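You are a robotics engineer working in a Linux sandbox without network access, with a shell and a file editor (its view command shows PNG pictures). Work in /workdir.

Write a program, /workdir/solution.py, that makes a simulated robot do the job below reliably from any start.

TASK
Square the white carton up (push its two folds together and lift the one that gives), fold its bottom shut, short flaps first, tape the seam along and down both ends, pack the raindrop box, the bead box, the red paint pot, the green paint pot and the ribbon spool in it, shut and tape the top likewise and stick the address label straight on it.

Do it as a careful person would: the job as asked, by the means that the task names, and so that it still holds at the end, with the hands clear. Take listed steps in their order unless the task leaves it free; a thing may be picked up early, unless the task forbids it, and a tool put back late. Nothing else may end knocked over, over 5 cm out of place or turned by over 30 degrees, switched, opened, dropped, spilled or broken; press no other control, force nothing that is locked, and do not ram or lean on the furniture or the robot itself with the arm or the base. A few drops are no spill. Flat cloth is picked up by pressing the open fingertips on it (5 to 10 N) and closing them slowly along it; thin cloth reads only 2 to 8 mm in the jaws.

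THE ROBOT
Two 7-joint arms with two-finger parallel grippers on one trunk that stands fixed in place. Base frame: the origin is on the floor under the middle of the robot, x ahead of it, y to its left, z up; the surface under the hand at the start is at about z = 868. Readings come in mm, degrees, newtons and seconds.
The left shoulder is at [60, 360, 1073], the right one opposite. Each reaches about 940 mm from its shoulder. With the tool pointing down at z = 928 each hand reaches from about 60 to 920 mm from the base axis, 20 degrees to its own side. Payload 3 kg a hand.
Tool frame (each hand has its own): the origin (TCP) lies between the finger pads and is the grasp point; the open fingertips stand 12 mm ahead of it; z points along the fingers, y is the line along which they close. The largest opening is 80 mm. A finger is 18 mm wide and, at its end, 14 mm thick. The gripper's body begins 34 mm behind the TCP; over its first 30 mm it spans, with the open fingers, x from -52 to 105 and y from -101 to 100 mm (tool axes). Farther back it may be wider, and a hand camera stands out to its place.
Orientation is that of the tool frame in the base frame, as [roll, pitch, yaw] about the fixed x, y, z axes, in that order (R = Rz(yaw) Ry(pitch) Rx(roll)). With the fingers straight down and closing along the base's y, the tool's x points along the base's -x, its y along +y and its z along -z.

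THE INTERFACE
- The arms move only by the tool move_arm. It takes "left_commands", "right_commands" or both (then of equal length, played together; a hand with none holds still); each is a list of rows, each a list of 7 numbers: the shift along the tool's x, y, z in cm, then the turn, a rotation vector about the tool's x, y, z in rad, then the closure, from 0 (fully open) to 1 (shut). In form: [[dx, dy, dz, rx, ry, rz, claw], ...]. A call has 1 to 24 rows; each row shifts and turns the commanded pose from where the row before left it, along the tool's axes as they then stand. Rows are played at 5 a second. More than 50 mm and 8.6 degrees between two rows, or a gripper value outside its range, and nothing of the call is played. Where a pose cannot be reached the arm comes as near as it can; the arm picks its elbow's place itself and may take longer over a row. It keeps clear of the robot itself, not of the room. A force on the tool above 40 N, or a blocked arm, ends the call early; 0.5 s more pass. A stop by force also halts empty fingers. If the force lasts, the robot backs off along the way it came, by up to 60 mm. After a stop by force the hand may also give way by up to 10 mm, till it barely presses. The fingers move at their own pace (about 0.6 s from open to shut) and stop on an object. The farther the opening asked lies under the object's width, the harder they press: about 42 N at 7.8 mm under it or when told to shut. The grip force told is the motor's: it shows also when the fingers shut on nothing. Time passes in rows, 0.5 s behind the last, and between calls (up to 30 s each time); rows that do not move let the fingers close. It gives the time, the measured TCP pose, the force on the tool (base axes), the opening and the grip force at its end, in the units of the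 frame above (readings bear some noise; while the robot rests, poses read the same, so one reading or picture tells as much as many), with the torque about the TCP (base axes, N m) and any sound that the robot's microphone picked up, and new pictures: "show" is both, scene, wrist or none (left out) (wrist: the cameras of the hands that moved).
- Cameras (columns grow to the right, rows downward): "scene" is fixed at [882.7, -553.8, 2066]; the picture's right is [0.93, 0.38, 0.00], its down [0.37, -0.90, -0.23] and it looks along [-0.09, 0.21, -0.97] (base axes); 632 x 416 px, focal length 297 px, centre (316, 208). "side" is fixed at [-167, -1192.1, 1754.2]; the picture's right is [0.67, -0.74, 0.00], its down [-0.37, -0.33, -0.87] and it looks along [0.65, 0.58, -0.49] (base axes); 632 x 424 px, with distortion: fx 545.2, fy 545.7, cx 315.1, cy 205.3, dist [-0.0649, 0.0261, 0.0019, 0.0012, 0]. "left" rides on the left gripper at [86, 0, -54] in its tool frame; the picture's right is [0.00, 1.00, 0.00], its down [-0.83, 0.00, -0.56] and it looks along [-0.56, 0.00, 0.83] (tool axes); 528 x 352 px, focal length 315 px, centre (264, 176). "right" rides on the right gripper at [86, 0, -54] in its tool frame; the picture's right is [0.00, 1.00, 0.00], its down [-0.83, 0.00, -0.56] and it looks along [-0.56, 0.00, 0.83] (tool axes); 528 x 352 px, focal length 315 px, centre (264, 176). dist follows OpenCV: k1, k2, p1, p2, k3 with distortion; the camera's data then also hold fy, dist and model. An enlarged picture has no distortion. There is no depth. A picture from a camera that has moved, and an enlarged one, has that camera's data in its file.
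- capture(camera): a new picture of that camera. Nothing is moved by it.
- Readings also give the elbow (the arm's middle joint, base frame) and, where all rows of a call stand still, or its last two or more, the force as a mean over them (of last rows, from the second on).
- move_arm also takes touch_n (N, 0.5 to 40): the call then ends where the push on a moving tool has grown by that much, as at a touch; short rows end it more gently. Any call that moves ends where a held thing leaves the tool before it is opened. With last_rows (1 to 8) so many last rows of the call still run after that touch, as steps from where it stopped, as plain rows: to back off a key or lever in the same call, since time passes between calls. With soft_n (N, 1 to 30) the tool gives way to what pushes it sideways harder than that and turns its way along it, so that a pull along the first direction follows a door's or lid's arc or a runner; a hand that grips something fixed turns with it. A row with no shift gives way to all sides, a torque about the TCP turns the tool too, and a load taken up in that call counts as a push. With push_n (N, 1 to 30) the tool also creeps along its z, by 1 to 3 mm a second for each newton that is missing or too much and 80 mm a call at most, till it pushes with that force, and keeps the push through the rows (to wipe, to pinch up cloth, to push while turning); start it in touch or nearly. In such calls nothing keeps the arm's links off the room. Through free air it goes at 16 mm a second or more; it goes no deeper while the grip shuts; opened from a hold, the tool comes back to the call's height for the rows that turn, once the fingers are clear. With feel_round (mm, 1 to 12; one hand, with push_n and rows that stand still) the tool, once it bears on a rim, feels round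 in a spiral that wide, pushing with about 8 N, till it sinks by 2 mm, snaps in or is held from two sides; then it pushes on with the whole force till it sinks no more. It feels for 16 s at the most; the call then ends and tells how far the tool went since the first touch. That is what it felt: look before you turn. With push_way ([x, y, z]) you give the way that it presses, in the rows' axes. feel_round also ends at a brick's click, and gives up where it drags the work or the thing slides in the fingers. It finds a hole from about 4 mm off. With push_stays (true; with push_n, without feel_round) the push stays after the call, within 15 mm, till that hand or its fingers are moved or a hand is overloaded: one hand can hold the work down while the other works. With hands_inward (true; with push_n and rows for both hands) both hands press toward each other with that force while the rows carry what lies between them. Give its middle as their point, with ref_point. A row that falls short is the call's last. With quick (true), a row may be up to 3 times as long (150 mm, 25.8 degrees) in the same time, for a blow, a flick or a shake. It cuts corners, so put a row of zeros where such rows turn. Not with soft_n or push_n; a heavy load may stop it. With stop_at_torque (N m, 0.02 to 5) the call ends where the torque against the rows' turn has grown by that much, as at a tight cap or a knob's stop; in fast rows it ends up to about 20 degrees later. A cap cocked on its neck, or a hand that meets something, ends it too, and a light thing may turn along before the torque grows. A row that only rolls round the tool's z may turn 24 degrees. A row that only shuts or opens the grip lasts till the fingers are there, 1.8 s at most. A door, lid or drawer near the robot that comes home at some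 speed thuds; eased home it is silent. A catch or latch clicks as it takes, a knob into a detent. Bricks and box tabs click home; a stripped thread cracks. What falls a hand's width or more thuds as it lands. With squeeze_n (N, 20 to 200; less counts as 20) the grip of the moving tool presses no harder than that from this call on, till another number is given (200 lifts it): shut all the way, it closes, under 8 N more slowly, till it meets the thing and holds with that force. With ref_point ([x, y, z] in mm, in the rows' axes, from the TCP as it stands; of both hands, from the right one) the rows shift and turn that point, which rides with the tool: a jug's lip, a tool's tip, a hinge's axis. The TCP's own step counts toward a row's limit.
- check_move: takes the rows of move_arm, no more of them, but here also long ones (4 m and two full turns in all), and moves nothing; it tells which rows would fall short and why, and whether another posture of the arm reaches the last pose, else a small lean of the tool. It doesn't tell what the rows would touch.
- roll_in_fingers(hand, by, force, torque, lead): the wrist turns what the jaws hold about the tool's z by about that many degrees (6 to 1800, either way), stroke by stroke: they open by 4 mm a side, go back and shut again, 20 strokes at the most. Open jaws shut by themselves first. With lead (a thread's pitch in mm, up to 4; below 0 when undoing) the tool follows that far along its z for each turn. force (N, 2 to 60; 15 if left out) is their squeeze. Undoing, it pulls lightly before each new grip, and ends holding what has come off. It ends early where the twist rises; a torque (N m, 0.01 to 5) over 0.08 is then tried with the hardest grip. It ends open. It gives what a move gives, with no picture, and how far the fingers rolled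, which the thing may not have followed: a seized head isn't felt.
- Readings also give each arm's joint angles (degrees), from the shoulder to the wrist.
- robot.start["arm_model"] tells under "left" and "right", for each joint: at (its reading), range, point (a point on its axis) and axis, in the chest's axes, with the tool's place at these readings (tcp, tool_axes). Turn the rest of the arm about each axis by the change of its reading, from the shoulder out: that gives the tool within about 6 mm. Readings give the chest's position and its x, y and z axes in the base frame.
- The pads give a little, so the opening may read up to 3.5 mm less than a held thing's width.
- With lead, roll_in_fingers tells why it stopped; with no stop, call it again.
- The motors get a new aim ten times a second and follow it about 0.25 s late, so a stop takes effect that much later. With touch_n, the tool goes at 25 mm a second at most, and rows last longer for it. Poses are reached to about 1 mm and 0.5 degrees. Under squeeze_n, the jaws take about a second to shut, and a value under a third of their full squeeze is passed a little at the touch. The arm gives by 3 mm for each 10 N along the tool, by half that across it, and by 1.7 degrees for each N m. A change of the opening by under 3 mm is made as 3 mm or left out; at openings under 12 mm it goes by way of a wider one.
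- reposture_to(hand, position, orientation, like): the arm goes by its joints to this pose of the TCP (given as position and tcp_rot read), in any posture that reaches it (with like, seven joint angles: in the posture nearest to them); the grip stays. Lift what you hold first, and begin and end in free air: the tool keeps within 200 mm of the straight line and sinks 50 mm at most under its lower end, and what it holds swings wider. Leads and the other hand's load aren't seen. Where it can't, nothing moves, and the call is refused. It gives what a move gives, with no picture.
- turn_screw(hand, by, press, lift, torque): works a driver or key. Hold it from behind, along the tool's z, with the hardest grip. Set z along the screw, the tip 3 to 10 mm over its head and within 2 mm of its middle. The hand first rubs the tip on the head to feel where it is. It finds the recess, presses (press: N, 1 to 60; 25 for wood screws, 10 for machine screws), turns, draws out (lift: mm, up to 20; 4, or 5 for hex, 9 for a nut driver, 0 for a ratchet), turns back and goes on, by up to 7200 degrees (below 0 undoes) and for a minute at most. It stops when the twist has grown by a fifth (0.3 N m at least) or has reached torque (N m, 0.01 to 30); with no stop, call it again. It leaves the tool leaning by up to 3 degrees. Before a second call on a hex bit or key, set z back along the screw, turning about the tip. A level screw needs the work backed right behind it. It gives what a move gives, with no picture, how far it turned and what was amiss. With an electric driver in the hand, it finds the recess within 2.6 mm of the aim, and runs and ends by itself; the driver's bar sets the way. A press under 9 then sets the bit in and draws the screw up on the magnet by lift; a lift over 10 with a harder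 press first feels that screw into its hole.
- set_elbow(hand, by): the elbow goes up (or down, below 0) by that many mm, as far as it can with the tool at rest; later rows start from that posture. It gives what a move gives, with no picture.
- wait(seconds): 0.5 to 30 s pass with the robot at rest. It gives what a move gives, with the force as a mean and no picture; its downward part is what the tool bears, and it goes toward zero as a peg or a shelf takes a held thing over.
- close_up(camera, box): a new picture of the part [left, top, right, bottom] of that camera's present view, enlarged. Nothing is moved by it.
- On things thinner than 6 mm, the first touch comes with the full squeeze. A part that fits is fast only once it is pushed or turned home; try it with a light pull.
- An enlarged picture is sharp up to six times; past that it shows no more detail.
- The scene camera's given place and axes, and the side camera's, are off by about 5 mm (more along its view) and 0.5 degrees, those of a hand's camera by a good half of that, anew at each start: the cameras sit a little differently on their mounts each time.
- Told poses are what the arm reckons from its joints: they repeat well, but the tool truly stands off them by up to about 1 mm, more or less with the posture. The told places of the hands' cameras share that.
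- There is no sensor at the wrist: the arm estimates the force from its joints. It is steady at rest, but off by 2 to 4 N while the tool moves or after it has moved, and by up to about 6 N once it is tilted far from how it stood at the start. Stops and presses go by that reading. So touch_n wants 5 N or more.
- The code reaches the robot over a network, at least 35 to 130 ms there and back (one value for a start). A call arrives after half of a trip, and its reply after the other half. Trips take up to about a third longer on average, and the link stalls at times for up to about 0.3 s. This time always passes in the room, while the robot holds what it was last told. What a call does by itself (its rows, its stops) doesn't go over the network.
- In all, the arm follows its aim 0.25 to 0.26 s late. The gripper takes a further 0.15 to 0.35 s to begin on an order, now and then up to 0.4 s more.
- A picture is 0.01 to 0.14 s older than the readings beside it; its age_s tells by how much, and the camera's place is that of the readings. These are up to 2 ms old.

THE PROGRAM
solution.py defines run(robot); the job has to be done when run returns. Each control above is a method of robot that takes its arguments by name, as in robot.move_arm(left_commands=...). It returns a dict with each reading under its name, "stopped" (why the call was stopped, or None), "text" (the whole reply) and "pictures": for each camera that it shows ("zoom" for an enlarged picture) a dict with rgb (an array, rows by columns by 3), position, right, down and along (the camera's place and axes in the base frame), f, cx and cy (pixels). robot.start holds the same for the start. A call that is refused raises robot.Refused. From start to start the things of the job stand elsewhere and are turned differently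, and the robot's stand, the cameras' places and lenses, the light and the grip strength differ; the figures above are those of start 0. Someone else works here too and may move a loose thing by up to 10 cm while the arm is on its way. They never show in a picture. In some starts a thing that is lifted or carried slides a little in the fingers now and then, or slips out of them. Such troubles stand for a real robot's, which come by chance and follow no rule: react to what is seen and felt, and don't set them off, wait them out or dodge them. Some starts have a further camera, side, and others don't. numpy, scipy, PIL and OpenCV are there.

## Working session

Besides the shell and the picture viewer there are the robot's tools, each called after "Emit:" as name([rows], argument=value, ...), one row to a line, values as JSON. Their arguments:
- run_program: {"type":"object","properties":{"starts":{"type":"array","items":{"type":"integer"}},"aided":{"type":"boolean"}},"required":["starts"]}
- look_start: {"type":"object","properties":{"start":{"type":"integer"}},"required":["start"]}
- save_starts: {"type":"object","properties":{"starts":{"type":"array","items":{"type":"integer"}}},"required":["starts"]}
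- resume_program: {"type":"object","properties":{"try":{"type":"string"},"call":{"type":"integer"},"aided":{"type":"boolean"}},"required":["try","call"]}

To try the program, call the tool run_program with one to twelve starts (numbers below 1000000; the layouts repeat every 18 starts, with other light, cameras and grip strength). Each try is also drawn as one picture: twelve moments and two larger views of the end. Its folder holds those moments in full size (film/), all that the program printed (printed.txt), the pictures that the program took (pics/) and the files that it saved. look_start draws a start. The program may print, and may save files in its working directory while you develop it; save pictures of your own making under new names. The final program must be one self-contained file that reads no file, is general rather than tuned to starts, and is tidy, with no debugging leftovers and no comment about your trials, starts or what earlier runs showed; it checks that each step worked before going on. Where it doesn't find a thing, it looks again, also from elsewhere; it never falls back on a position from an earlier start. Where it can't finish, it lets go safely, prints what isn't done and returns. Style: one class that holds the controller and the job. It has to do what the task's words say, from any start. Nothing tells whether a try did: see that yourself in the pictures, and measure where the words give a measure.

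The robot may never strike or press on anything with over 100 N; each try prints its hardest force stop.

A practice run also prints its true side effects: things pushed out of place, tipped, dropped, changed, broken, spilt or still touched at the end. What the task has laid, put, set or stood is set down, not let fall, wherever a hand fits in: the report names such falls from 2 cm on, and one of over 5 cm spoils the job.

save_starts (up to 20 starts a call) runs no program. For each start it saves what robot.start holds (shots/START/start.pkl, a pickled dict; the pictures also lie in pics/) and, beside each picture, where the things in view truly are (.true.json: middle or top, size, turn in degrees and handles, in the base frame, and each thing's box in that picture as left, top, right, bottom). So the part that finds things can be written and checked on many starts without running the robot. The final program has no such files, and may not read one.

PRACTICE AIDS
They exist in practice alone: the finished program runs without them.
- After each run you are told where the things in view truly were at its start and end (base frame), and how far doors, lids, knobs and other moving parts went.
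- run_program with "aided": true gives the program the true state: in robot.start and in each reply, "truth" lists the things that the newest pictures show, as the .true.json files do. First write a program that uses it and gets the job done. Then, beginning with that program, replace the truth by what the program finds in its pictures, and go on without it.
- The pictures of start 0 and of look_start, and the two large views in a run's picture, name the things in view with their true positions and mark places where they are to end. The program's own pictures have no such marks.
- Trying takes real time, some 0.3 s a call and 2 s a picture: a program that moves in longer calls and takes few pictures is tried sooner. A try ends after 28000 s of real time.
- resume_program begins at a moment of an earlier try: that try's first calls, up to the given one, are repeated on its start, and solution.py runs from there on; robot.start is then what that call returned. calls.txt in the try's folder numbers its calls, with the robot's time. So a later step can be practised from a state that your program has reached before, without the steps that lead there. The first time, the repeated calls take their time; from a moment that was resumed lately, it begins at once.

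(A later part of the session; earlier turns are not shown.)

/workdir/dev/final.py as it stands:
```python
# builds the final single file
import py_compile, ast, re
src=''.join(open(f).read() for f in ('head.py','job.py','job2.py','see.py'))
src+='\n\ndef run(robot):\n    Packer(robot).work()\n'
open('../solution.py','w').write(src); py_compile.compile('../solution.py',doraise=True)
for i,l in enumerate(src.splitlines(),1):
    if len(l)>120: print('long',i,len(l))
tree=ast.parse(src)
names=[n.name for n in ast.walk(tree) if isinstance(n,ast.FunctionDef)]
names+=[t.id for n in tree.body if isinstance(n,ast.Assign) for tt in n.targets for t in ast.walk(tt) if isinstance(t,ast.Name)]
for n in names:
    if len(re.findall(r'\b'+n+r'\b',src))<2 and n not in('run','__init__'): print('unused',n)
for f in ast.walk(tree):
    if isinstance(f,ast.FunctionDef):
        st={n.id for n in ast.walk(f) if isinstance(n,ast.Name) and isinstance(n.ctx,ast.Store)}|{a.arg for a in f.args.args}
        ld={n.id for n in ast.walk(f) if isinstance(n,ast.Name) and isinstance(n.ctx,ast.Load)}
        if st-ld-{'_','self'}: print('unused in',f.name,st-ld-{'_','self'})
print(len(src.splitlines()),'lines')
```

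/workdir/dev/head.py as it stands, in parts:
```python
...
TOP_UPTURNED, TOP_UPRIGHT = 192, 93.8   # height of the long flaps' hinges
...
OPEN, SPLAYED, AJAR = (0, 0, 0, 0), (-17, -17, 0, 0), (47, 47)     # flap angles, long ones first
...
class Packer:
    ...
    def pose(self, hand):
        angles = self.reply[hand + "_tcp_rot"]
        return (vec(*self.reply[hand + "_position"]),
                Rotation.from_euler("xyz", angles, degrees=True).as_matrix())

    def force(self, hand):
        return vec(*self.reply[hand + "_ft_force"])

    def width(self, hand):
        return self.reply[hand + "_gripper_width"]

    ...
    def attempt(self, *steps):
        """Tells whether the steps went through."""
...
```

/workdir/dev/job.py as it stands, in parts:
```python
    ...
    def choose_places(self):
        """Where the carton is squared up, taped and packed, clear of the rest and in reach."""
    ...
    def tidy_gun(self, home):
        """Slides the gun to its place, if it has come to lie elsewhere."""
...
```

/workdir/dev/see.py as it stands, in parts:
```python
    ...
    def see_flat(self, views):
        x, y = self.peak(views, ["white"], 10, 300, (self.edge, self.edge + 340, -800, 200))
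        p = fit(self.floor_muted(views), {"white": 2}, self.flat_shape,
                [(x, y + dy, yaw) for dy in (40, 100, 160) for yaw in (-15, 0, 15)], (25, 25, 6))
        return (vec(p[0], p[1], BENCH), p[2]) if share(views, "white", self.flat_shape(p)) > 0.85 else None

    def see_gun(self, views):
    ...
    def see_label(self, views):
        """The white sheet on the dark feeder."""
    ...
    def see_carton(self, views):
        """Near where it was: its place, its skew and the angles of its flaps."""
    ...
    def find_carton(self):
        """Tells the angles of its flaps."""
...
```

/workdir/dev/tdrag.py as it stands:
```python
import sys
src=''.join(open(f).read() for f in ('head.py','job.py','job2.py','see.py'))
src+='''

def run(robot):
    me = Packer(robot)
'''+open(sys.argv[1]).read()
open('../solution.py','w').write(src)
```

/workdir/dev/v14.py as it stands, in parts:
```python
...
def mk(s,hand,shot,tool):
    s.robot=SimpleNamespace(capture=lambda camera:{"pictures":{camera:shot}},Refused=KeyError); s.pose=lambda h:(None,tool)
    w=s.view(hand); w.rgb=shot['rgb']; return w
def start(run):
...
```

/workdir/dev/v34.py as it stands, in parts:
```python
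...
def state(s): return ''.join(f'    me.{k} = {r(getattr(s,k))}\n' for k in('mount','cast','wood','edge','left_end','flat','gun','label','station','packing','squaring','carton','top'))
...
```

```bash
cd /workdir/dev; mkdir -p bak/s144; cp head.py job.py job2.py see.py bak/s144/
cat > v39.py <<'E'
from v34 import *
s,P,names,V=start('141_start14009')
s.flat, s.gun, s.label = s.see_flat(V), s.see_gun(V), s.see_label(V); s.choose_places()
s.carton=s.station; s.top=TOP_UPRIGHT; s.flaps=AJAR
s.gun=s.see_gun([mk(s,*P['832_right'])])
s.carton=s.see_carton([mk(s,*P['808_left']),mk(s,*P['809_right'])])[0]
body=state(s)+'''    me.flaps = AJAR
    np.set_printoptions(precision=0, suppress=True)
    plain = me.move
    def logged(*a, **k):
        out = plain(*a, **k)
        if not out: print(me.reply["time_s"], out, (me.reply["stopped"] or "")[:70], me.pose("right")[0], me.force("right"), me.width("right"))
        return out
    me.move = logged
    fallen = me.see_fallen_gun
    def seen(views):
        out = fallen(views); print(me.reply["time_s"], "seen", out); return out
    me.see_fallen_gun = seen
    home = me.gun
    me.find_carton()
    print(me.attempt(me.find_gun), me.gun, me.reply["time_s"])
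    print(me.attempt(me.tape, lambda: me.tidy_gun(home)), me.gun, me.reply["time_s"])
'''
open('body12.txt','w').write(body); print(body[:900])
E
python3 v39.py; python3 tdrag.py body12.txt
```

```text
    me.mount = {'left': vec(-2.044, 0.952, 3.444), 'right': vec(-0.562, 2.727, -5.837)}
    me.cast = {'left': vec(185.864, 150.293, 99.036), 'right': vec(144.467, 111.942, 74.266)}
    me.wood = {'left': vec(198.831, 169.998, 119.269), 'right': vec(149.533, 125.061, 84.669)}
    me.edge = 370.0
    me.left_end = 324.0
    me.flat = (vec(555.855, -241.572, 868.000), 1.7334481085456166)
    me.gun = (vec(568.732, -633.799, 897.000), 15.051455345837883)
    me.label = (vec(729.768, 11.220, 943.000), -16.800252453891744)
    me.station = (vec(546.000, -200.000, 868.000), 13.0)
    me.packing = (vec(505.000, -200.000, 868.000), 78.125)
    me.squaring = (vec(470.000, -157.517, 868.000), 0.0)
    me.carton = (vec(544.215, -198.184, 868.000), 14.401353607326433)
    me.top = 93.8
    me.flaps = AJAR
    np.set_printoptions(precision=0, suppress=True)
    plain = me.move
    def logged(*a, **k)
```

Emit:
resume_program(try="141_start14009", call=788)

```text
start 14009: the program ran to its end; ended at 1561 s after 206 calls; force stops 0; side effects: none; picture: runs/145_start14009/film.png
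truly, at the start (base frame, mm): white carton middle [557.0, -238.0, 870.0], turned -89.0 degrees; raindrop box middle [563.0, -57.0, 884.0], turned 42.0 degrees; white carton inside top [518.0, -239.0, 971.0], turned -89.0 degrees; bead box middle [551.0, 173.0, 885.0], turned 36.0 degrees; red paint pot middle [422.0, -64.0, 890.0], turned -17.0 degrees; green paint pot middle [499.0, 43.0, 890.0], turned 160.0 degrees; ribbon spool middle [631.0, 45.0, 881.0], turned 176.0 degrees; address label middle [730.0, 12.0, 943.0], turned -106.0 degrees; white carton back wall middle [563.0, -438.0, 881.0], turned to 178.0 degrees (shut 90.0, open 0.0); white carton back bottom flap middle [466.0, -441.0, 881.0], turned to 0.0 degrees (shut 90.0, open 0.0); white carton back top flap middle [659.0, -436.0, 881.0], turned to 0.0 degrees (shut 90.0, open 0.0); white carton right bottom flap middle [471.0, -456.0, 873.0], turned to -0.0 degrees (shut 90.0, open 0.0); white carton left wall middle [557.0, -223.0, 877.0], turned to 2.0 degrees (shut 90.0, open 0.0); white carton left bottom flap middle [465.0, -226.0, 877.0], turned to 0.0 degrees (shut 90.0, open 0.0); white carton front bottom flap middle [461.0, -241.0, 870.0], turned to 0.0 degrees (shut 90.0, open 0.0); white carton left top flap middle [649.0, -221.0, 877.0], turned to 0.0 degrees (shut 90.0, open 0.0)
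truly, at the end (base frame, mm): white carton middle [516.0, -101.0, 915.0], turned 15.0 degrees; raindrop box middle [560.0, -256.0, 891.0], turned 14.0 degrees; white carton inside top [541.0, -200.0, 876.0], turned 15.0 degrees; bead box middle [526.0, -128.0, 893.0], turned 105.0 degrees; red paint pot middle [567.0, -184.0, 898.0], turned 54.0 degrees; green paint pot middle [516.0, -194.0, 898.0], turned -48.0 degrees; ribbon spool middle [554.0, -237.0, 920.0], turned 100.0 degrees; address label middle [730.0, 12.0, 943.0], turned -106.0 degrees; open cardboard box middle [667.0, 528.0, 988.0], turned -87.0 degrees; white carton left top flap middle [480.0, -214.0, 957.0], turned to 89.8 degrees (shut 90.0, open 0.0); white carton back top flap middle [560.0, -248.0, 961.0], turned to 89.9 degrees (shut 90.0, open 0.0); white carton left wall middle [431.0, -228.0, 915.0], turned to 88.2 degrees (shut 90.0, open 0.0); white carton back wall middle [573.0, -297.0, 915.0], turned to 91.8 degrees (shut 90.0, open 0.0); red tape gun middle [571.0, -633.0, 897.0], turned 15.0 degrees
truly, parts that move: white carton back wall turns from 90 (shut) to 0 (open) degrees: 178 at the start, 76.4 to 178 on the way, 91.8 at the end; white carton back bottom flap turns from 90 (shut) to 0 (open) degrees: 0 at the start, -22.4 to 90.2 on the way, 90 at the end; white carton back top flap turns from 90 (shut) to 0 (open) degrees: 0 at the start, -17.5 to 90.2 on the way, 89.9 at the end; white carton right bottom flap turns from 90 (shut) to 0 (open) degrees: -0 at the start, -1.3 to 104.9 on the way, 89.8 at the end; white carton left wall turns from 90 (shut) to 0 (open) degrees: 2 at the start, 2 to 103.6 on the way, 88.2 at the end; white carton left bottom flap turns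 from 90 (shut) to 0 (open) degrees: 0 at the start, -0.6 to 108.1 on the way, 89.8 at the end; white carton front bottom flap turns from 90 (shut) to 0 (open) degrees: 0 at the start, -21.5 to 90.2 on the way, 90 at the end; white carton left top flap turns from 90 (shut) to 0 (open) degrees: 0 at the start, 0 to 103.1 on the way, 89.8 at the end
1270.8 seen ((array([ 779., -514.,  897.]), np.float64(-171.40639626159646)), True)
1326.3 seen ((array([ 534., -541.,  897.]), np.float64(-172.0968656794106)), True)
True (array([ 520., -540.,  897.]), np.float64(0.4733510139699413)) 1362.8
True (array([ 571., -635.,  897.]), np.float64(15.37996825285863)) 1561.4
```

```bash
cd /workdir/dev; python3 final.py; cp ../solution.py bak/solution_146.py; mkdir -p bak/s146; cp head.py job.py job2.py see.py bak/s146/; cd ..; awk 'length>120{print FILENAME": "FNR}' solution.py; python3 -m pyflakes solution.py 2>&1 | head; python3 -c "import solution"; tail -5 solution.py; diff dev/bak/solution_141.py solution.py | grep -c '^[<>]'
```

```text
1890 lines
python3.13: No module named pyflakes
        raise Stuck(f"could not find the {name}")


def run(robot):
    Packer(robot).work()
102
```

Emit:
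run_program(starts=[15013,15014,15016,15017,15018,15020,15022,15024,15025,15026,15027,15029])

```text
start 15013: the program ran to its end; ended at 1437 s after 927 calls; force stops 0; side effects: none; picture: runs/146_start15013/film.png
truly, at the start (base frame, mm): white carton middle [610.0, -237.0, 870.0], turned -89.0 degrees; raindrop box middle [635.0, 225.0, 884.0], turned -89.0 degrees; white carton inside top [571.0, -238.0, 971.0], turned -89.0 degrees; bead box middle [565.0, 88.0, 885.0], turned 86.0 degrees; red paint pot middle [813.0, -143.0, 890.0], turned -177.0 degrees; green paint pot middle [663.0, 37.0, 890.0], turned 67.0 degrees; ribbon spool middle [628.0, -52.0, 881.0], turned -79.0 degrees; address label middle [765.0, 21.0, 943.0], turned -98.0 degrees; white carton back bottom flap middle [518.0, -439.0, 881.0], turned to 0.0 degrees (shut 90.0, open 0.0); white carton left bottom flap middle [518.0, -224.0, 877.0], turned to 0.0 degrees (shut 90.0, open 0.0); white carton front bottom flap middle [514.0, -239.0, 870.0], turned to 0.0 degrees (shut 90.0, open 0.0); white carton right bottom flap middle [522.0, -454.0, 873.0], turned to -0.0 degrees (shut 90.0, open 0.0); white carton back wall middle [615.0, -437.0, 881.0], turned to 178.0 degrees (shut 90.0, open 0.0); white carton left wall middle [610.0, -222.0, 877.0], turned to 2.0 degrees (shut 90.0, open 0.0); label feeder middle [787.0, 18.0, 905.0], turned -98.0 degrees; white carton back top flap middle [711.0, -435.0, 881.0], turned to 0.0 degrees (shut 90.0, open 0.0)
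truly, at the end (base frame, mm): white carton middle [547.0, -97.0, 915.0], turned 11.0 degrees; raindrop box middle [580.0, -253.0, 891.0], turned -168.0 degrees; white carton inside top [567.0, -197.0, 876.0], turned 11.0 degrees; bead box middle [555.0, -126.0, 893.0], turned -78.0 degrees; red paint pot middle [592.0, -180.0, 898.0], turned -71.0 degrees; green paint pot middle [542.0, -191.0, 898.0], turned 43.0 degrees; ribbon spool middle [578.0, -237.0, 920.0], turned -108.0 degrees; address label middle [555.0, -150.0, 963.0], turned -78.0 degrees; white carton left top flap middle [504.0, -208.0, 957.0], turned to 89.8 degrees (shut 90.0, open 0.0); white carton back top flap middle [581.0, -246.0, 961.0], turned to 89.7 degrees (shut 90.0, open 0.0); white carton left wall middle [454.0, -220.0, 915.0], turned to 88.5 degrees (shut 90.0, open 0.0); white carton back wall middle [591.0, -296.0, 915.0], turned to 91.5 degrees (shut 90.0, open 0.0); open cardboard box middle [717.0, 528.0, 988.0], turned -87.0 degrees; red tape gun middle [608.0, -626.0, 897.0], turned 13.0 degrees
truly, parts that move: white carton back bottom flap turns from 90 (shut) to 0 (open) degrees: 0 at the start, -23 to 90.2 on the way, 90 at the end; white carton left bottom flap turns from 90 (shut) to 0 (open) degrees: 0 at the start, 0 to 107.8 on the way, 89.8 at the end; white carton front bottom flap turns from 90 (shut) to 0 (open) degrees: 0 at the start, -21.9 to 90.2 on the way, 90 at the end; white carton right bottom flap turns from 90 (shut) to 0 (open) degrees: -0 at the start, -0.9 to 105.8 on the way, 89.8 at the end; white carton back wall turns from 90 (shut) to 0 (open) degrees: 178 at the start, 76.2 to 178 on the way, 91.5 at the end; white carton left wall turns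 from 90 (shut) to 0 (open) degrees: 2 at the start, 2 to 103.8 on the way, 88.5 at the end; white carton back top flap turns from 90 (shut) to 0 (open) degrees: 0 at the start, -17.6 to 90.2 on the way, 89.7 at the end; white carton left top flap turns from 90 (shut) to 0 (open) degrees: 0 at the start, 0 to 103.2 on the way, 89.8 at the end
The carton is packed, taped and labelled.

start 15014: the program ran to its end; ended at 1521 s after 964 calls; force stops 0; side effects: none; picture: runs/146_start15014/film.png
truly, at the start (base frame, mm): white carton middle [663.0, -235.0, 870.0], turned -99.0 degrees; raindrop box middle [642.0, -40.0, 884.0], turned 88.0 degrees; white carton inside top [624.0, -229.0, 971.0], turned -99.0 degrees; bead box middle [606.0, 193.0, 885.0], turned 162.0 degrees; red paint pot middle [527.0, -31.0, 890.0], turned -79.0 degrees; green paint pot middle [500.0, 74.0, 890.0], turned 126.0 degrees; ribbon spool middle [609.0, 54.0, 881.0], turned 167.0 degrees; address label middle [763.0, 29.0, 943.0], turned -57.0 degrees; white carton left bottom flap middle [574.0, -205.0, 877.0], turned to 0.0 degrees (shut 90.0, open 0.0); white carton front bottom flap middle [568.0, -219.0, 870.0], turned to 0.0 degrees (shut 90.0, open 0.0); white carton left wall middle [666.0, -220.0, 877.0], turned to 2.0 degrees (shut 90.0, open 0.0); white carton back bottom flap middle [536.0, -417.0, 881.0], turned to 0.0 degrees (shut 90.0, open 0.0); white carton right bottom flap middle [537.0, -432.0, 873.0], turned to -0.0 degrees (shut 90.0, open 0.0); label feeder middle [782.0, 42.0, 905.0], turned -57.0 degrees; white carton back wall middle [631.0, -432.0, 881.0], turned to 178.0 degrees (shut 90.0, open 0.0); white carton right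 wall middle [628.0, -447.0, 873.0], turned to 2.0 degrees (shut 90.0, open 0.0)
truly, at the end (base frame, mm): white carton middle [513.0, -152.0, 915.0], turned 12.0 degrees; raindrop box middle [550.0, -305.0, 891.0], turned 13.0 degrees; white carton inside top [534.0, -252.0, 876.0], turned 12.0 degrees; bead box middle [521.0, -180.0, 893.0], turned -76.0 degrees; red paint pot middle [559.0, -237.0, 898.0], turned -17.0 degrees; green paint pot middle [508.0, -246.0, 898.0], turned -77.0 degrees; ribbon spool middle [546.0, -289.0, 920.0], turned 70.0 degrees; address label middle [524.0, -201.0, 963.0], turned -77.0 degrees; white carton left top flap middle [473.0, -264.0, 957.0], turned to 89.8 degrees (shut 90.0, open 0.0); white carton back top flap middle [551.0, -300.0, 961.0], turned to 89.7 degrees (shut 90.0, open 0.0); white carton left wall middle [423.0, -276.0, 915.0], turned to 88.2 degrees (shut 90.0, open 0.0); white carton back wall middle [562.0, -350.0, 915.0], turned to 91.8 degrees (shut 90.0, open 0.0); white carton front top flap middle [524.0, -202.0, 961.0], turned to 90.0 degrees (shut 90.0, open 0.0); white carton right top flap middle [602.0, -239.0, 957.0], turned to 89.8 degrees (shut 90.0, open 0.0); white carton left bottom flap middle [473.0, -264.0, 873.0], turned to 89.8 degrees (shut 90.0, open 0.0); open cardboard box middle [717.0, 528.0, 988.0], turned -87.0 degrees
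truly, parts that move: white carton left bottom flap turns from 90 (shut) to 0 (open) degrees: 0 at the start, -0.2 to 106.9 on the way, 89.8 at the end; white carton front bottom flap turns from 90 (shut) to 0 (open) degrees: 0 at the start, -21.5 to 90.2 on the way, 90 at the end; white carton left wall turns from 90 (shut) to 0 (open) degrees: 2 at the start, 2 to 102.9 on the way, 88.2 at the end; white carton back bottom flap turns from 90 (shut) to 0 (open) degrees: 0 at the start, -22.7 to 90.2 on the way, 90 at the end; white carton right bottom flap turns from 90 (shut) to 0 (open) degrees: -0 at the start, -1.2 to 106 on the way, 89.8 at the end; white carton back wall turns from 90 (shut) to 0 (open) degrees: 178 at the start, 77.1 to 178 on the way, 91.8 at the end; white carton right wall turns from 90 (shut) to 0 (open) degrees: 2 at the start, 2 to 102.9 on the way, 88.2 at the end; third bench drawer slides from 0 (shut) to 360 (open) mm: 0 at the start, 0 to 0 on the way, 0 at the end
Setback: the red paint pot slipped out
The carton is packed, taped and labelled.

start 15016: the program ran to its end; ended at 1606 s after 1014 calls; force stops 0; side effects: none; picture: runs/146_start15016/film.png
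truly, at the start (base frame, mm): raindrop box middle [488.0, 1.0, 884.0], turned 112.0 degrees; white carton inside top [506.0, -233.0, 971.0], turned -70.0 degrees; bead box middle [730.0, 78.0, 885.0], turned -44.0 degrees; red paint pot middle [597.0, -11.0, 890.0], turned 131.0 degrees; green paint pot middle [773.0, -174.0, 890.0], turned -84.0 degrees; ribbon spool middle [619.0, 100.0, 881.0], turned -98.0 degrees; address label middle [754.0, -50.0, 943.0], turned -90.0 degrees; white carton back bottom flap middle [523.0, -440.0, 881.0], turned to 0.0 degrees (shut 90.0, open 0.0); white carton back wall middle [613.0, -407.0, 881.0], turned to 178.0 degrees (shut 90.0, open 0.0); white carton right bottom flap middle [532.0, -453.0, 873.0], turned to -0.0 degrees (shut 90.0, open 0.0); white carton left bottom flap middle [452.0, -237.0, 877.0], turned to 0.0 degrees (shut 90.0, open 0.0); white carton front bottom flap middle [453.0, -253.0, 870.0], turned to 0.0 degrees (shut 90.0, open 0.0); white carton left wall middle [538.0, -205.0, 877.0], turned to 2.0 degrees (shut 90.0, open 0.0); white carton back top flap middle [704.0, -373.0, 881.0], turned to 0.0 degrees (shut 90.0, open 0.0); white carton left top flap middle [625.0, -173.0, 877.0], turned to 0.0 degrees (shut 90.0, open 0.0); white carton front top flap middle [634.0, -186.0, 870.0], turned to 0.0 degrees (shut 90.0, open 0.0)
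truly, at the end (base frame, mm): white carton middle [522.0, -152.0, 915.0], turned 12.0 degrees; raindrop box middle [559.0, -299.0, 891.0], turned -168.0 degrees; white carton inside top [543.0, -251.0, 876.0], turned 12.0 degrees; red paint pot middle [570.0, -236.0, 898.0], turned 143.0 degrees; green paint pot middle [519.0, -243.0, 898.0], turned 132.0 degrees; ribbon spool middle [557.0, -288.0, 920.0], turned -176.0 degrees; address label middle [535.0, -201.0, 963.0], turned -77.0 degrees; white carton left top flap middle [481.0, -263.0, 957.0], turned to 89.8 degrees (shut 90.0, open 0.0); white carton back top flap middle [560.0, -300.0, 961.0], turned to 89.7 degrees (shut 90.0, open 0.0); white carton left wall middle [432.0, -275.0, 915.0], turned to 88.2 degrees (shut 90.0, open 0.0); white carton back wall middle [570.0, -350.0, 915.0], turned to 91.8 degrees (shut 90.0, open 0.0); white carton front top flap middle [533.0, -201.0, 961.0], turned to 90.0 degrees (shut 90.0, open 0.0); open cardboard box middle [717.0, 478.0, 988.0], turned -87.0 degrees; white carton left bottom flap middle [481.0, -263.0, 873.0], turned to 89.8 degrees (shut 90.0, open 0.0); white carton right top flap middle [611.0, -238.0, 957.0], turned to 89.8 degrees (shut 90.0, open 0.0); white carton back bottom flap middle [560.0, -300.0, 870.0], turned to 90.0 degrees (shut 90.0, open 0.0)
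truly, parts that move: white carton back bottom flap turns from 90 (shut) to 0 (open) degrees: 0 at the start, -24.7 to 90.2 on the way, 90 at the end; white carton back wall turns from 90 (shut) to 0 (open) degrees: 178 at the start, 75 to 178 on the way, 91.8 at the end; white carton right bottom flap turns from 90 (shut) to 0 (open) degrees: -0 at the start, -0.1 to 105.9 on the way, 89.8 at the end; white carton left bottom flap turns from 90 (shut) to 0 (open) degrees: 0 at the start, 0 to 106.7 on the way, 89.8 at the end; white carton front bottom flap turns from 90 (shut) to 0 (open) degrees: 0 at the start, -23.6 to 90.2 on the way, 90 at the end; white carton left wall turns from 90 (shut) to 0 (open) degrees: 2 at the start, 2 to 105 on the way, 88.2 at the end; white carton back top flap turns from 90 (shut) to 0 (open) degrees: 0 at the start, -17.5 to 90.2 on the way, 89.7 at the end; white carton left top flap turns from 90 (shut) to 0 (open) degrees: 0 at the start, 0 to 103.2 on the way, 89.8 at the end
Setback: the red paint pot slipped out
The carton is packed, taped and labelled.

start 15017: the program ran to its end; ended at 1482 s after 967 calls; force stops 0; side effects: none; picture: runs/146_start15017/film.png
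truly, at the start (base frame, mm): white carton middle [557.0, -239.0, 870.0], turned -89.0 degrees; raindrop box middle [563.0, -57.0, 884.0], turned 42.0 degrees; white carton inside top [518.0, -240.0, 971.0], turned -89.0 degrees; bead box middle [551.0, 173.0, 885.0], turned 36.0 degrees; red paint pot middle [422.0, -64.0, 890.0], turned -17.0 degrees; green paint pot middle [499.0, 43.0, 890.0], turned 160.0 degrees; ribbon spool middle [631.0, 45.0, 881.0], turned 176.0 degrees; address label middle [730.0, 11.0, 943.0], turned -106.0 degrees; white carton left bottom flap middle [465.0, -226.0, 877.0], turned to 0.0 degrees (shut 90.0, open 0.0); white carton front bottom flap middle [461.0, -241.0, 870.0], turned to 0.0 degrees (shut 90.0, open 0.0); white carton left wall middle [557.0, -223.0, 877.0], turned to 2.0 degrees (shut 90.0, open 0.0); white carton back bottom flap middle [466.0, -441.0, 881.0], turned to 0.0 degrees (shut 90.0, open 0.0); white carton back wall middle [562.0, -438.0, 881.0], turned to 178.0 degrees (shut 90.0, open 0.0); white carton right bottom flap middle [470.0, -456.0, 873.0], turned to -0.0 degrees (shut 90.0, open 0.0); white carton left top flap middle [649.0, -221.0, 877.0], turned to 0.0 degrees (shut 90.0, open 0.0); white carton front top flap middle [654.0, -236.0, 870.0], turned to 0.0 degrees (shut 90.0, open 0.0)
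truly, at the end (base frame, mm): white carton middle [518.0, -100.0, 915.0], turned 15.0 degrees; raindrop box middle [562.0, -256.0, 891.0], turned 15.0 degrees; white carton inside top [544.0, -199.0, 876.0], turned 15.0 degrees; bead box middle [527.0, -127.0, 893.0], turned 105.0 degrees; red paint pot middle [568.0, -182.0, 898.0], turned 74.0 degrees; green paint pot middle [517.0, -193.0, 898.0], turned -46.0 degrees; ribbon spool middle [556.0, -236.0, 920.0], turned 100.0 degrees; address label middle [533.0, -150.0, 963.0], turned -75.0 degrees; open cardboard box middle [667.0, 528.0, 988.0], turned -87.0 degrees; white carton left top flap middle [483.0, -214.0, 957.0], turned to 89.8 degrees (shut 90.0, open 0.0); white carton back top flap middle [562.0, -247.0, 961.0], turned to 89.7 degrees (shut 90.0, open 0.0); white carton left wall middle [434.0, -228.0, 915.0], turned to 88.6 degrees (shut 90.0, open 0.0); white carton back wall middle [575.0, -296.0, 915.0], turned to 91.4 degrees (shut 90.0, open 0.0); red tape gun middle [568.0, -635.0, 897.0], turned 14.0 degrees
truly, parts that move: white carton left bottom flap turns from 90 (shut) to 0 (open) degrees: 0 at the start, 0 to 106.1 on the way, 89.8 at the end; white carton front bottom flap turns from 90 (shut) to 0 (open) degrees: 0 at the start, -22.9 to 90.2 on the way, 90 at the end; white carton left wall turns from 90 (shut) to 0 (open) degrees: 2 at the start, 2 to 101.1 on the way, 88.6 at the end; white carton back bottom flap turns from 90 (shut) to 0 (open) degrees: 0 at the start, -24.5 to 90.2 on the way, 90 at the end; white carton back wall turns from 90 (shut) to 0 (open) degrees: 178 at the start, 78.9 to 178 on the way, 91.4 at the end; white carton right bottom flap turns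 from 90 (shut) to 0 (open) degrees: -0 at the start, -1.3 to 105.3 on the way, 89.8 at the end; white carton left top flap turns from 90 (shut) to 0 (open) degrees: 0 at the start, 0 to 103.2 on the way, 89.8 at the end; white carton front top flap turns from 90 (shut) to 0 (open) degrees: 0 at the start, -17.2 to 90.2 on the way, 90 at the end
The carton is packed, taped and labelled.

start 15018: the program ran to its end; ended at 1383 s after 921 calls; force stops 0; side effects: none; picture: runs/146_start15018/film.png
truly, at the start (base frame, mm): white carton middle [501.0, -162.0, 870.0], turned -83.0 degrees; raindrop box middle [562.0, 49.0, 884.0], turned 16.0 degrees; white carton inside top [462.0, -167.0, 971.0], turned -83.0 degrees; bead box middle [624.0, 168.0, 885.0], turned 13.0 degrees; red paint pot middle [436.0, 92.0, 890.0], turned -82.0 degrees; green paint pot middle [586.0, 300.0, 890.0], turned -89.0 degrees; ribbon spool middle [449.0, 185.0, 881.0], turned 75.0 degrees; address label middle [749.0, 120.0, 943.0], turned -64.0 degrees; white carton left wall middle [500.0, -147.0, 877.0], turned to 2.0 degrees (shut 90.0, open 0.0); white carton left bottom flap middle [408.0, -158.0, 877.0], turned to 0.0 degrees (shut 90.0, open 0.0); white carton front bottom flap middle [406.0, -173.0, 870.0], turned to 0.0 degrees (shut 90.0, open 0.0); white carton left top flap middle [591.0, -136.0, 877.0], turned to 0.0 degrees (shut 90.0, open 0.0); white carton back wall middle [525.0, -360.0, 881.0], turned to 178.0 degrees (shut 90.0, open 0.0); white carton front top flap middle [597.0, -150.0, 870.0], turned to 0.0 degrees (shut 90.0, open 0.0); white carton back bottom flap middle [430.0, -372.0, 881.0], turned to 0.0 degrees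 (shut 90.0, open 0.0); white carton right wall middle [527.0, -376.0, 873.0], turned to 2.0 degrees (shut 90.0, open 0.0)
truly, at the end (base frame, mm): white carton middle [540.0, -44.0, 915.0], turned 17.0 degrees; raindrop box middle [586.0, -196.0, 891.0], turned 17.0 degrees; white carton inside top [570.0, -141.0, 876.0], turned 17.0 degrees; bead box middle [548.0, -70.0, 893.0], turned 107.0 degrees; red paint pot middle [592.0, -121.0, 898.0], turned -20.0 degrees; green paint pot middle [539.0, -135.0, 898.0], turned 62.0 degrees; ribbon spool middle [582.0, -179.0, 920.0], turned 2.0 degrees; address label middle [557.0, -94.0, 963.0], turned -71.0 degrees; red tape gun middle [566.0, -546.0, 897.0], turned 8.0 degrees; open cardboard box middle [667.0, 628.0, 988.0], turned -87.0 degrees; white carton left top flap middle [507.0, -161.0, 957.0], turned to 89.8 degrees (shut 90.0, open 0.0); white carton left wall middle [458.0, -176.0, 915.0], turned to 89.8 degrees (shut 90.0, open 0.0); white carton back top flap middle [585.0, -190.0, 961.0], turned to 89.7 degrees (shut 90.0, open 0.0)
truly, parts that move: white carton left wall turns from 90 (shut) to 0 (open) degrees: 2 at the start, 2 to 105.2 on the way, 89.8 at the end; white carton left bottom flap turns from 90 (shut) to 0 (open) degrees: 0 at the start, 0 to 107.3 on the way, 89.8 at the end; white carton front bottom flap turns from 90 (shut) to 0 (open) degrees: 0 at the start, -23.2 to 90.2 on the way, 90 at the end; white carton left top flap turns from 90 (shut) to 0 (open) degrees: 0 at the start, -0.2 to 103.1 on the way, 89.8 at the end; white carton back wall turns from 90 (shut) to 0 (open) degrees: 178 at the start, 74.8 to 178 on the way, 90.2 at the end; white carton front top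 flap turns from 90 (shut) to 0 (open) degrees: 0 at the start, -17.1 to 90.2 on the way, 90 at the end; white carton back bottom flap turns from 90 (shut) to 0 (open) degrees: 0 at the start, -24.5 to 90.2 on the way, 90 at the end; white carton right wall turns from 90 (shut) to 0 (open) degrees: 2 at the start, 2 to 105.2 on the way, 89.8 at the end
The carton is packed, taped and labelled.

start 15020: the program ran to its end; ended at 1470 s after 948 calls; force stops 0; side effects: none; picture: runs/146_start15020/film.png
truly, at the start (base frame, mm): raindrop box middle [450.0, 10.0, 884.0], turned -150.0 degrees; white carton inside top [520.0, -280.0, 971.0], turned -90.0 degrees; bead box middle [606.0, -15.0, 885.0], turned -148.0 degrees; red paint pot middle [426.0, 121.0, 890.0], turned 10.0 degrees; green paint pot middle [607.0, 82.0, 890.0], turned 20.0 degrees; ribbon spool middle [508.0, 117.0, 881.0], turned 32.0 degrees; address label middle [708.0, -50.0, 943.0], turned -90.0 degrees; white carton left bottom flap middle [468.0, -265.0, 877.0], turned to 0.0 degrees (shut 90.0, open 0.0); white carton front bottom flap middle [464.0, -280.0, 870.0], turned to 0.0 degrees (shut 90.0, open 0.0); label feeder middle [731.0, -50.0, 905.0], turned -90.0 degrees; white carton left wall middle [560.0, -265.0, 877.0], turned to 2.0 degrees (shut 90.0, open 0.0); open cardboard box middle [667.0, 478.0, 988.0], turned -87.0 degrees; white carton back bottom flap middle [464.0, -480.0, 881.0], turned to 0.0 degrees (shut 90.0, open 0.0); white carton back wall middle [560.0, -480.0, 881.0], turned to 178.0 degrees (shut 90.0, open 0.0); white carton left top flap middle [652.0, -265.0, 877.0], turned to 0.0 degrees (shut 90.0, open 0.0); white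 carton front top flap middle [656.0, -280.0, 870.0], turned to 0.0 degrees (shut 90.0, open 0.0)
truly, at the end (base frame, mm): white carton middle [506.0, -171.0, 915.0], turned 15.0 degrees; raindrop box middle [547.0, -321.0, 891.0], turned 15.0 degrees; white carton inside top [533.0, -269.0, 876.0], turned 15.0 degrees; bead box middle [512.0, -197.0, 893.0], turned -75.0 degrees; red paint pot middle [554.0, -249.0, 898.0], turned 70.0 degrees; green paint pot middle [503.0, -263.0, 898.0], turned 170.0 degrees; ribbon spool middle [542.0, -305.0, 920.0], turned -43.0 degrees; address label middle [511.0, -222.0, 963.0], turned -75.0 degrees; white carton left top flap middle [469.0, -286.0, 957.0], turned to 89.8 degrees (shut 90.0, open 0.0); white carton back top flap middle [546.0, -319.0, 961.0], turned to 89.7 degrees (shut 90.0, open 0.0); white carton left wall middle [420.0, -300.0, 915.0], turned to 89.9 degrees (shut 90.0, open 0.0); white carton back wall middle [559.0, -368.0, 915.0], turned to 90.1 degrees (shut 90.0, open 0.0); open cardboard box middle [667.0, 478.0, 988.0], turned -87.0 degrees; white carton front top flap middle [519.0, -220.0, 961.0], turned to 90.0 degrees (shut 90.0, open 0.0); white carton left bottom flap middle [469.0, -286.0, 873.0], turned to 89.8 degrees (shut 90.0, open 0.0); white carton right top flap middle [597.0, -252.0, 957.0], turned to 89.8 degrees (shut 90.0, open 0.0)
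truly, parts that move: white carton left bottom flap turns from 90 (shut) to 0 (open) degrees: 0 at the start, 0 to 106.6 on the way, 89.8 at the end; white carton front bottom flap turns from 90 (shut) to 0 (open) degrees: 0 at the start, -24.5 to 90.2 on the way, 90 at the end; white carton left wall turns from 90 (shut) to 0 (open) degrees: 2 at the start, 2 to 105 on the way, 89.9 at the end; white carton back bottom flap turns from 90 (shut) to 0 (open) degrees: 0 at the start, -24.5 to 90.2 on the way, 90 at the end; white carton back wall turns from 90 (shut) to 0 (open) degrees: 178 at the start, 75 to 178 on the way, 90.1 at the end; white carton left top flap turns from 90 (shut) to 0 (open) degrees: 0 at the start, 0 to 103.2 on the way, 89.8 at the end; white carton front top flap turns from 90 (shut) to 0 (open) degrees: 0 at the start, -16.9 to 90.2 on the way, 90 at the end; white carton back top flap turns from 90 (shut) to 0 (open) degrees: 0 at the start, -16.9 to 90.2 on the way, 89.7 at the end
The carton is packed, taped and labelled.

start 15022: the program ran to its end; ended at 1465 s after 943 calls; force stops 0; side effects: none; picture: runs/146_start15022/film.png
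truly, at the start (base frame, mm): white carton middle [648.0, -262.0, 870.0], turned -92.0 degrees; raindrop box middle [709.0, -88.0, 884.0], turned 175.0 degrees; white carton inside top [608.0, -260.0, 971.0], turned -92.0 degrees; bead box middle [573.0, 106.0, 885.0], turned -63.0 degrees; red paint pot middle [564.0, -9.0, 890.0], turned -129.0 degrees; green paint pot middle [482.0, 127.0, 890.0], turned 12.0 degrees; ribbon spool middle [481.0, -61.0, 881.0], turned 162.0 degrees; address label middle [753.0, 78.0, 943.0], turned -62.0 degrees; white carton left bottom flap middle [556.0, -243.0, 877.0], turned to 0.0 degrees (shut 90.0, open 0.0); white carton front bottom flap middle [552.0, -258.0, 870.0], turned to 0.0 degrees (shut 90.0, open 0.0); white carton back bottom flap middle [544.0, -458.0, 881.0], turned to 0.0 degrees (shut 90.0, open 0.0); white carton right bottom flap middle [547.0, -473.0, 873.0], turned to -0.0 degrees (shut 90.0, open 0.0); white carton left wall middle [649.0, -247.0, 877.0], turned to 2.0 degrees (shut 90.0, open 0.0); label feeder middle [773.0, 88.0, 905.0], turned -62.0 degrees; white carton back wall middle [640.0, -461.0, 881.0], turned to 178.0 degrees (shut 90.0, open 0.0); white carton left top flap middle [741.0, -250.0, 877.0], turned to 0.0 degrees (shut 90.0, open 0.0)
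truly, at the end (base frame, mm): white carton middle [553.0, -90.0, 915.0], turned 11.0 degrees; raindrop box middle [585.0, -245.0, 891.0], turned -169.0 degrees; white carton inside top [573.0, -190.0, 876.0], turned 11.0 degrees; bead box middle [558.0, -119.0, 893.0], turned 102.0 degrees; red paint pot middle [598.0, -174.0, 898.0], turned -33.0 degrees; green paint pot middle [546.0, -185.0, 898.0], turned 159.0 degrees; ribbon spool middle [582.0, -229.0, 920.0], turned -147.0 degrees; address label middle [560.0, -143.0, 963.0], turned -78.0 degrees; white carton left top flap middle [510.0, -202.0, 957.0], turned to 89.8 degrees (shut 90.0, open 0.0); white carton back top flap middle [588.0, -239.0, 961.0], turned to 89.7 degrees (shut 90.0, open 0.0); white carton left wall middle [461.0, -213.0, 915.0], turned to 88.6 degrees (shut 90.0, open 0.0); open cardboard box middle [717.0, 528.0, 988.0], turned -87.0 degrees; white carton back wall middle [598.0, -289.0, 915.0], turned to 91.4 degrees (shut 90.0, open 0.0)
truly, parts that move: white carton left bottom flap turns from 90 (shut) to 0 (open) degrees: 0 at the start, 0 to 108.3 on the way, 89.8 at the end; white carton front bottom flap turns from 90 (shut) to 0 (open) degrees: 0 at the start, -23.4 to 90.2 on the way, 90 at the end; white carton back bottom flap turns from 90 (shut) to 0 (open) degrees: 0 at the start, -24.2 to 90.2 on the way, 90 at the end; white carton right bottom flap turns from 90 (shut) to 0 (open) degrees: -0 at the start, -0.7 to 105.5 on the way, 89.8 at the end; white carton left wall turns from 90 (shut) to 0 (open) degrees: 2 at the start, 2 to 103.9 on the way, 88.6 at the end; white carton back wall turns from 90 (shut) to 0 (open) degrees: 178 at the start, 76.1 to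 178 on the way, 91.4 at the end; white carton left top flap turns from 90 (shut) to 0 (open) degrees: 0 at the start, 0 to 103.1 on the way, 89.8 at the end; third bench drawer slides from 0 (shut) to 360 (open) mm: 0 at the start, 0 to 0 on the way, 0 at the end
The carton is packed, taped and labelled.

start 15024: the program ran to its end; ended at 1528 s after 993 calls; force stops 0; side effects: none; picture: runs/146_start15024/film.png
truly, at the start (base frame, mm): white carton middle [722.0, -260.0, 870.0], turned -100.0 degrees; raindrop box middle [717.0, 5.0, 884.0], turned 70.0 degrees; white carton inside top [683.0, -253.0, 971.0], turned -100.0 degrees; bead box middle [696.0, 186.0, 885.0], turned -41.0 degrees; red paint pot middle [579.0, -47.0, 890.0], turned -54.0 degrees; green paint pot middle [734.0, -83.0, 890.0], turned 150.0 degrees; ribbon spool middle [729.0, 99.0, 881.0], turned 3.0 degrees; address label middle [870.0, 48.0, 943.0], turned -79.0 degrees; white carton left bottom flap middle [633.0, -229.0, 877.0], turned to 0.0 degrees (shut 90.0, open 0.0); white carton front bottom flap middle [627.0, -243.0, 870.0], turned to 0.0 degrees (shut 90.0, open 0.0); white carton back bottom flap middle [593.0, -440.0, 881.0], turned to 0.0 degrees (shut 90.0, open 0.0); white carton right bottom flap middle [595.0, -456.0, 873.0], turned to -0.0 degrees (shut 90.0, open 0.0); white carton left wall middle [725.0, -245.0, 877.0], turned to 2.0 degrees (shut 90.0, open 0.0); white carton back wall middle [688.0, -457.0, 881.0], turned to 178.0 degrees (shut 90.0, open 0.0); white carton right wall middle [686.0, -472.0, 873.0], turned to 2.0 degrees (shut 90.0, open 0.0); white carton left top flap middle [816.0, -260.0, 877.0], turned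 to 0.0 degrees (shut 90.0, open 0.0)
truly, at the end (base frame, mm): white carton middle [617.0, -66.0, 915.0], turned 7.0 degrees; raindrop box middle [639.0, -219.0, 891.0], turned 8.0 degrees; white carton inside top [630.0, -167.0, 876.0], turned 7.0 degrees; bead box middle [623.0, -90.0, 893.0], turned -83.0 degrees; red paint pot middle [656.0, -146.0, 898.0], turned 48.0 degrees; green paint pot middle [604.0, -155.0, 898.0], turned -48.0 degrees; ribbon spool middle [637.0, -203.0, 920.0], turned -30.0 degrees; address label middle [619.0, -117.0, 963.0], turned -83.0 degrees
truly, parts that move: white carton left bottom flap turns from 90 (shut) to 0 (open) degrees: 0 at the start, 0 to 106.5 on the way, 89.8 at the end; white carton front bottom flap turns from 90 (shut) to 0 (open) degrees: 0 at the start, -24.7 to 90.2 on the way, 90 at the end; white carton back bottom flap turns from 90 (shut) to 0 (open) degrees: 0 at the start, -23.9 to 90.2 on the way, 90 at the end; white carton right bottom flap turns from 90 (shut) to 0 (open) degrees: -0 at the start, -0 to 107.7 on the way, 89.8 at the end; white carton left wall turns from 90 (shut) to 0 (open) degrees: 2 at the start, 2 to 104.7 on the way, 89.3 at the end; white carton back wall turns from 90 (shut) to 0 (open) degrees: 178 at the start, 75.3 to 178 on the way, 90.7 at the end; white carton right wall turns from 90 (shut) to 0 (open) degrees: 2 at the start, 2 to 104.7 on the way, 89.3 at the end; white carton left top flap turns from 90 (shut) to 0 (open) degrees: 0 at the start, 0 to 103.2 on the way, 89.8 at the end
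The carton is packed, taped and labelled.

start 15025: the program ran to its end; ended at 1417 s after 964 calls; force stops 0; side effects: none; picture: runs/146_start15025/film.png
truly, at the start (base frame, mm): white carton middle [660.0, -80.0, 870.0], turned -90.0 degrees; raindrop box middle [681.0, 88.0, 884.0], turned 57.0 degrees; white carton inside top [620.0, -80.0, 971.0], turned -90.0 degrees; bead box middle [653.0, 230.0, 885.0], turned -104.0 degrees; red paint pot middle [560.0, 86.0, 890.0], turned 61.0 degrees; green paint pot middle [641.0, 294.0, 890.0], turned 172.0 degrees; ribbon spool middle [526.0, 324.0, 881.0], turned 68.0 degrees; address label middle [808.0, 150.0, 943.0], turned -90.0 degrees; white carton back wall middle [660.0, -280.0, 881.0], turned to 178.0 degrees (shut 90.0, open 0.0); white carton right wall middle [660.0, -295.0, 873.0], turned to 2.0 degrees (shut 90.0, open 0.0); white carton back bottom flap middle [564.0, -280.0, 881.0], turned to 0.0 degrees (shut 90.0, open 0.0); white carton right bottom flap middle [568.0, -295.0, 873.0], turned to -0.0 degrees (shut 90.0, open 0.0); white carton back top flap middle [756.0, -280.0, 881.0], turned to 0.0 degrees (shut 90.0, open 0.0); white carton right top flap middle [752.0, -295.0, 873.0], turned to -0.0 degrees (shut 90.0, open 0.0); red tape gun middle [669.0, -516.0, 897.0], turned 10.0 degrees; white carton left wall middle [660.0, -65.0, 877.0], turned to 2.0 degrees (shut 90.0, open 0.0)
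truly, at the end (base frame, mm): white carton middle [602.0, 20.0, 915.0], turned 13.0 degrees; raindrop box middle [635.0, -135.0, 891.0], turned 12.0 degrees; white carton inside top [624.0, -80.0, 876.0], turned 13.0 degrees; bead box middle [608.0, -7.0, 893.0], turned 102.0 degrees; red paint pot middle [646.0, -63.0, 898.0], turned 116.0 degrees; green paint pot middle [595.0, -73.0, 898.0], turned -41.0 degrees; ribbon spool middle [631.0, -117.0, 920.0], turned -10.0 degrees; address label middle [613.0, -32.0, 963.0], turned -78.0 degrees
truly, parts that move: white carton back wall turns from 90 (shut) to 0 (open) degrees: 178 at the start, 75.6 to 178 on the way, 90.2 at the end; white carton right wall turns from 90 (shut) to 0 (open) degrees: 2 at the start, 2 to 104.4 on the way, 89.8 at the end; white carton back bottom flap turns from 90 (shut) to 0 (open) degrees: 0 at the start, -24.6 to 90.2 on the way, 90 at the end; white carton right bottom flap turns from 90 (shut) to 0 (open) degrees: -0 at the start, -0 to 106.9 on the way, 89.8 at the end; white carton back top flap turns from 90 (shut) to 0 (open) degrees: 0 at the start, -17.1 to 90.2 on the way, 89.7 at the end; white carton right top flap turns from 90 (shut) to 0 (open) degrees: -0 at the start, -0 to 103.2 on the way, 89.8 at the end; white carton left wall turns from 90 (shut) to 0 (open) degrees: 2 at the start, 2 to 104.4 on the way, 89.8 at the end; white carton left bottom flap turns from 90 (shut) to 0 (open) degrees: 0 at the start, 0 to 108.3 on the way, 89.8 at the end
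The carton is packed, taped and labelled.

start 15026: the program ran to its end; ended at 724 s after 423 calls; force stops 0; side effects: none; picture: runs/146_start15026/film.png
truly, at the start (base frame, mm): white carton middle [587.0, -229.0, 870.0], turned -91.0 degrees; raindrop box middle [644.0, -29.0, 884.0], turned -102.0 degrees; white carton inside top [547.0, -228.0, 971.0], turned -91.0 degrees; bead box middle [668.0, 90.0, 885.0], turned -113.0 degrees; red paint pot middle [536.0, -44.0, 890.0], turned -139.0 degrees; green paint pot middle [614.0, 173.0, 890.0], turned 144.0 degrees; ribbon spool middle [482.0, 42.0, 881.0], turned 22.0 degrees; address label middle [786.0, -31.0, 943.0], turned -118.0 degrees; white carton back wall middle [583.0, -429.0, 881.0], turned to 178.0 degrees (shut 90.0, open 0.0); white carton back bottom flap middle [486.0, -427.0, 881.0], turned to 0.0 degrees (shut 90.0, open 0.0); label feeder middle [807.0, -41.0, 905.0], turned -118.0 degrees; white carton right wall middle [582.0, -444.0, 873.0], turned to 2.0 degrees (shut 90.0, open 0.0); white carton right bottom flap middle [490.0, -442.0, 873.0], turned to -0.0 degrees (shut 90.0, open 0.0); white carton left wall middle [587.0, -214.0, 877.0], turned to 2.0 degrees (shut 90.0, open 0.0); white carton left bottom flap middle [495.0, -212.0, 877.0], turned to 0.0 degrees (shut 90.0, open 0.0); white carton front bottom flap middle [490.0, -227.0, 870.0], turned to 0.0 degrees (shut 90.0, open 0.0)
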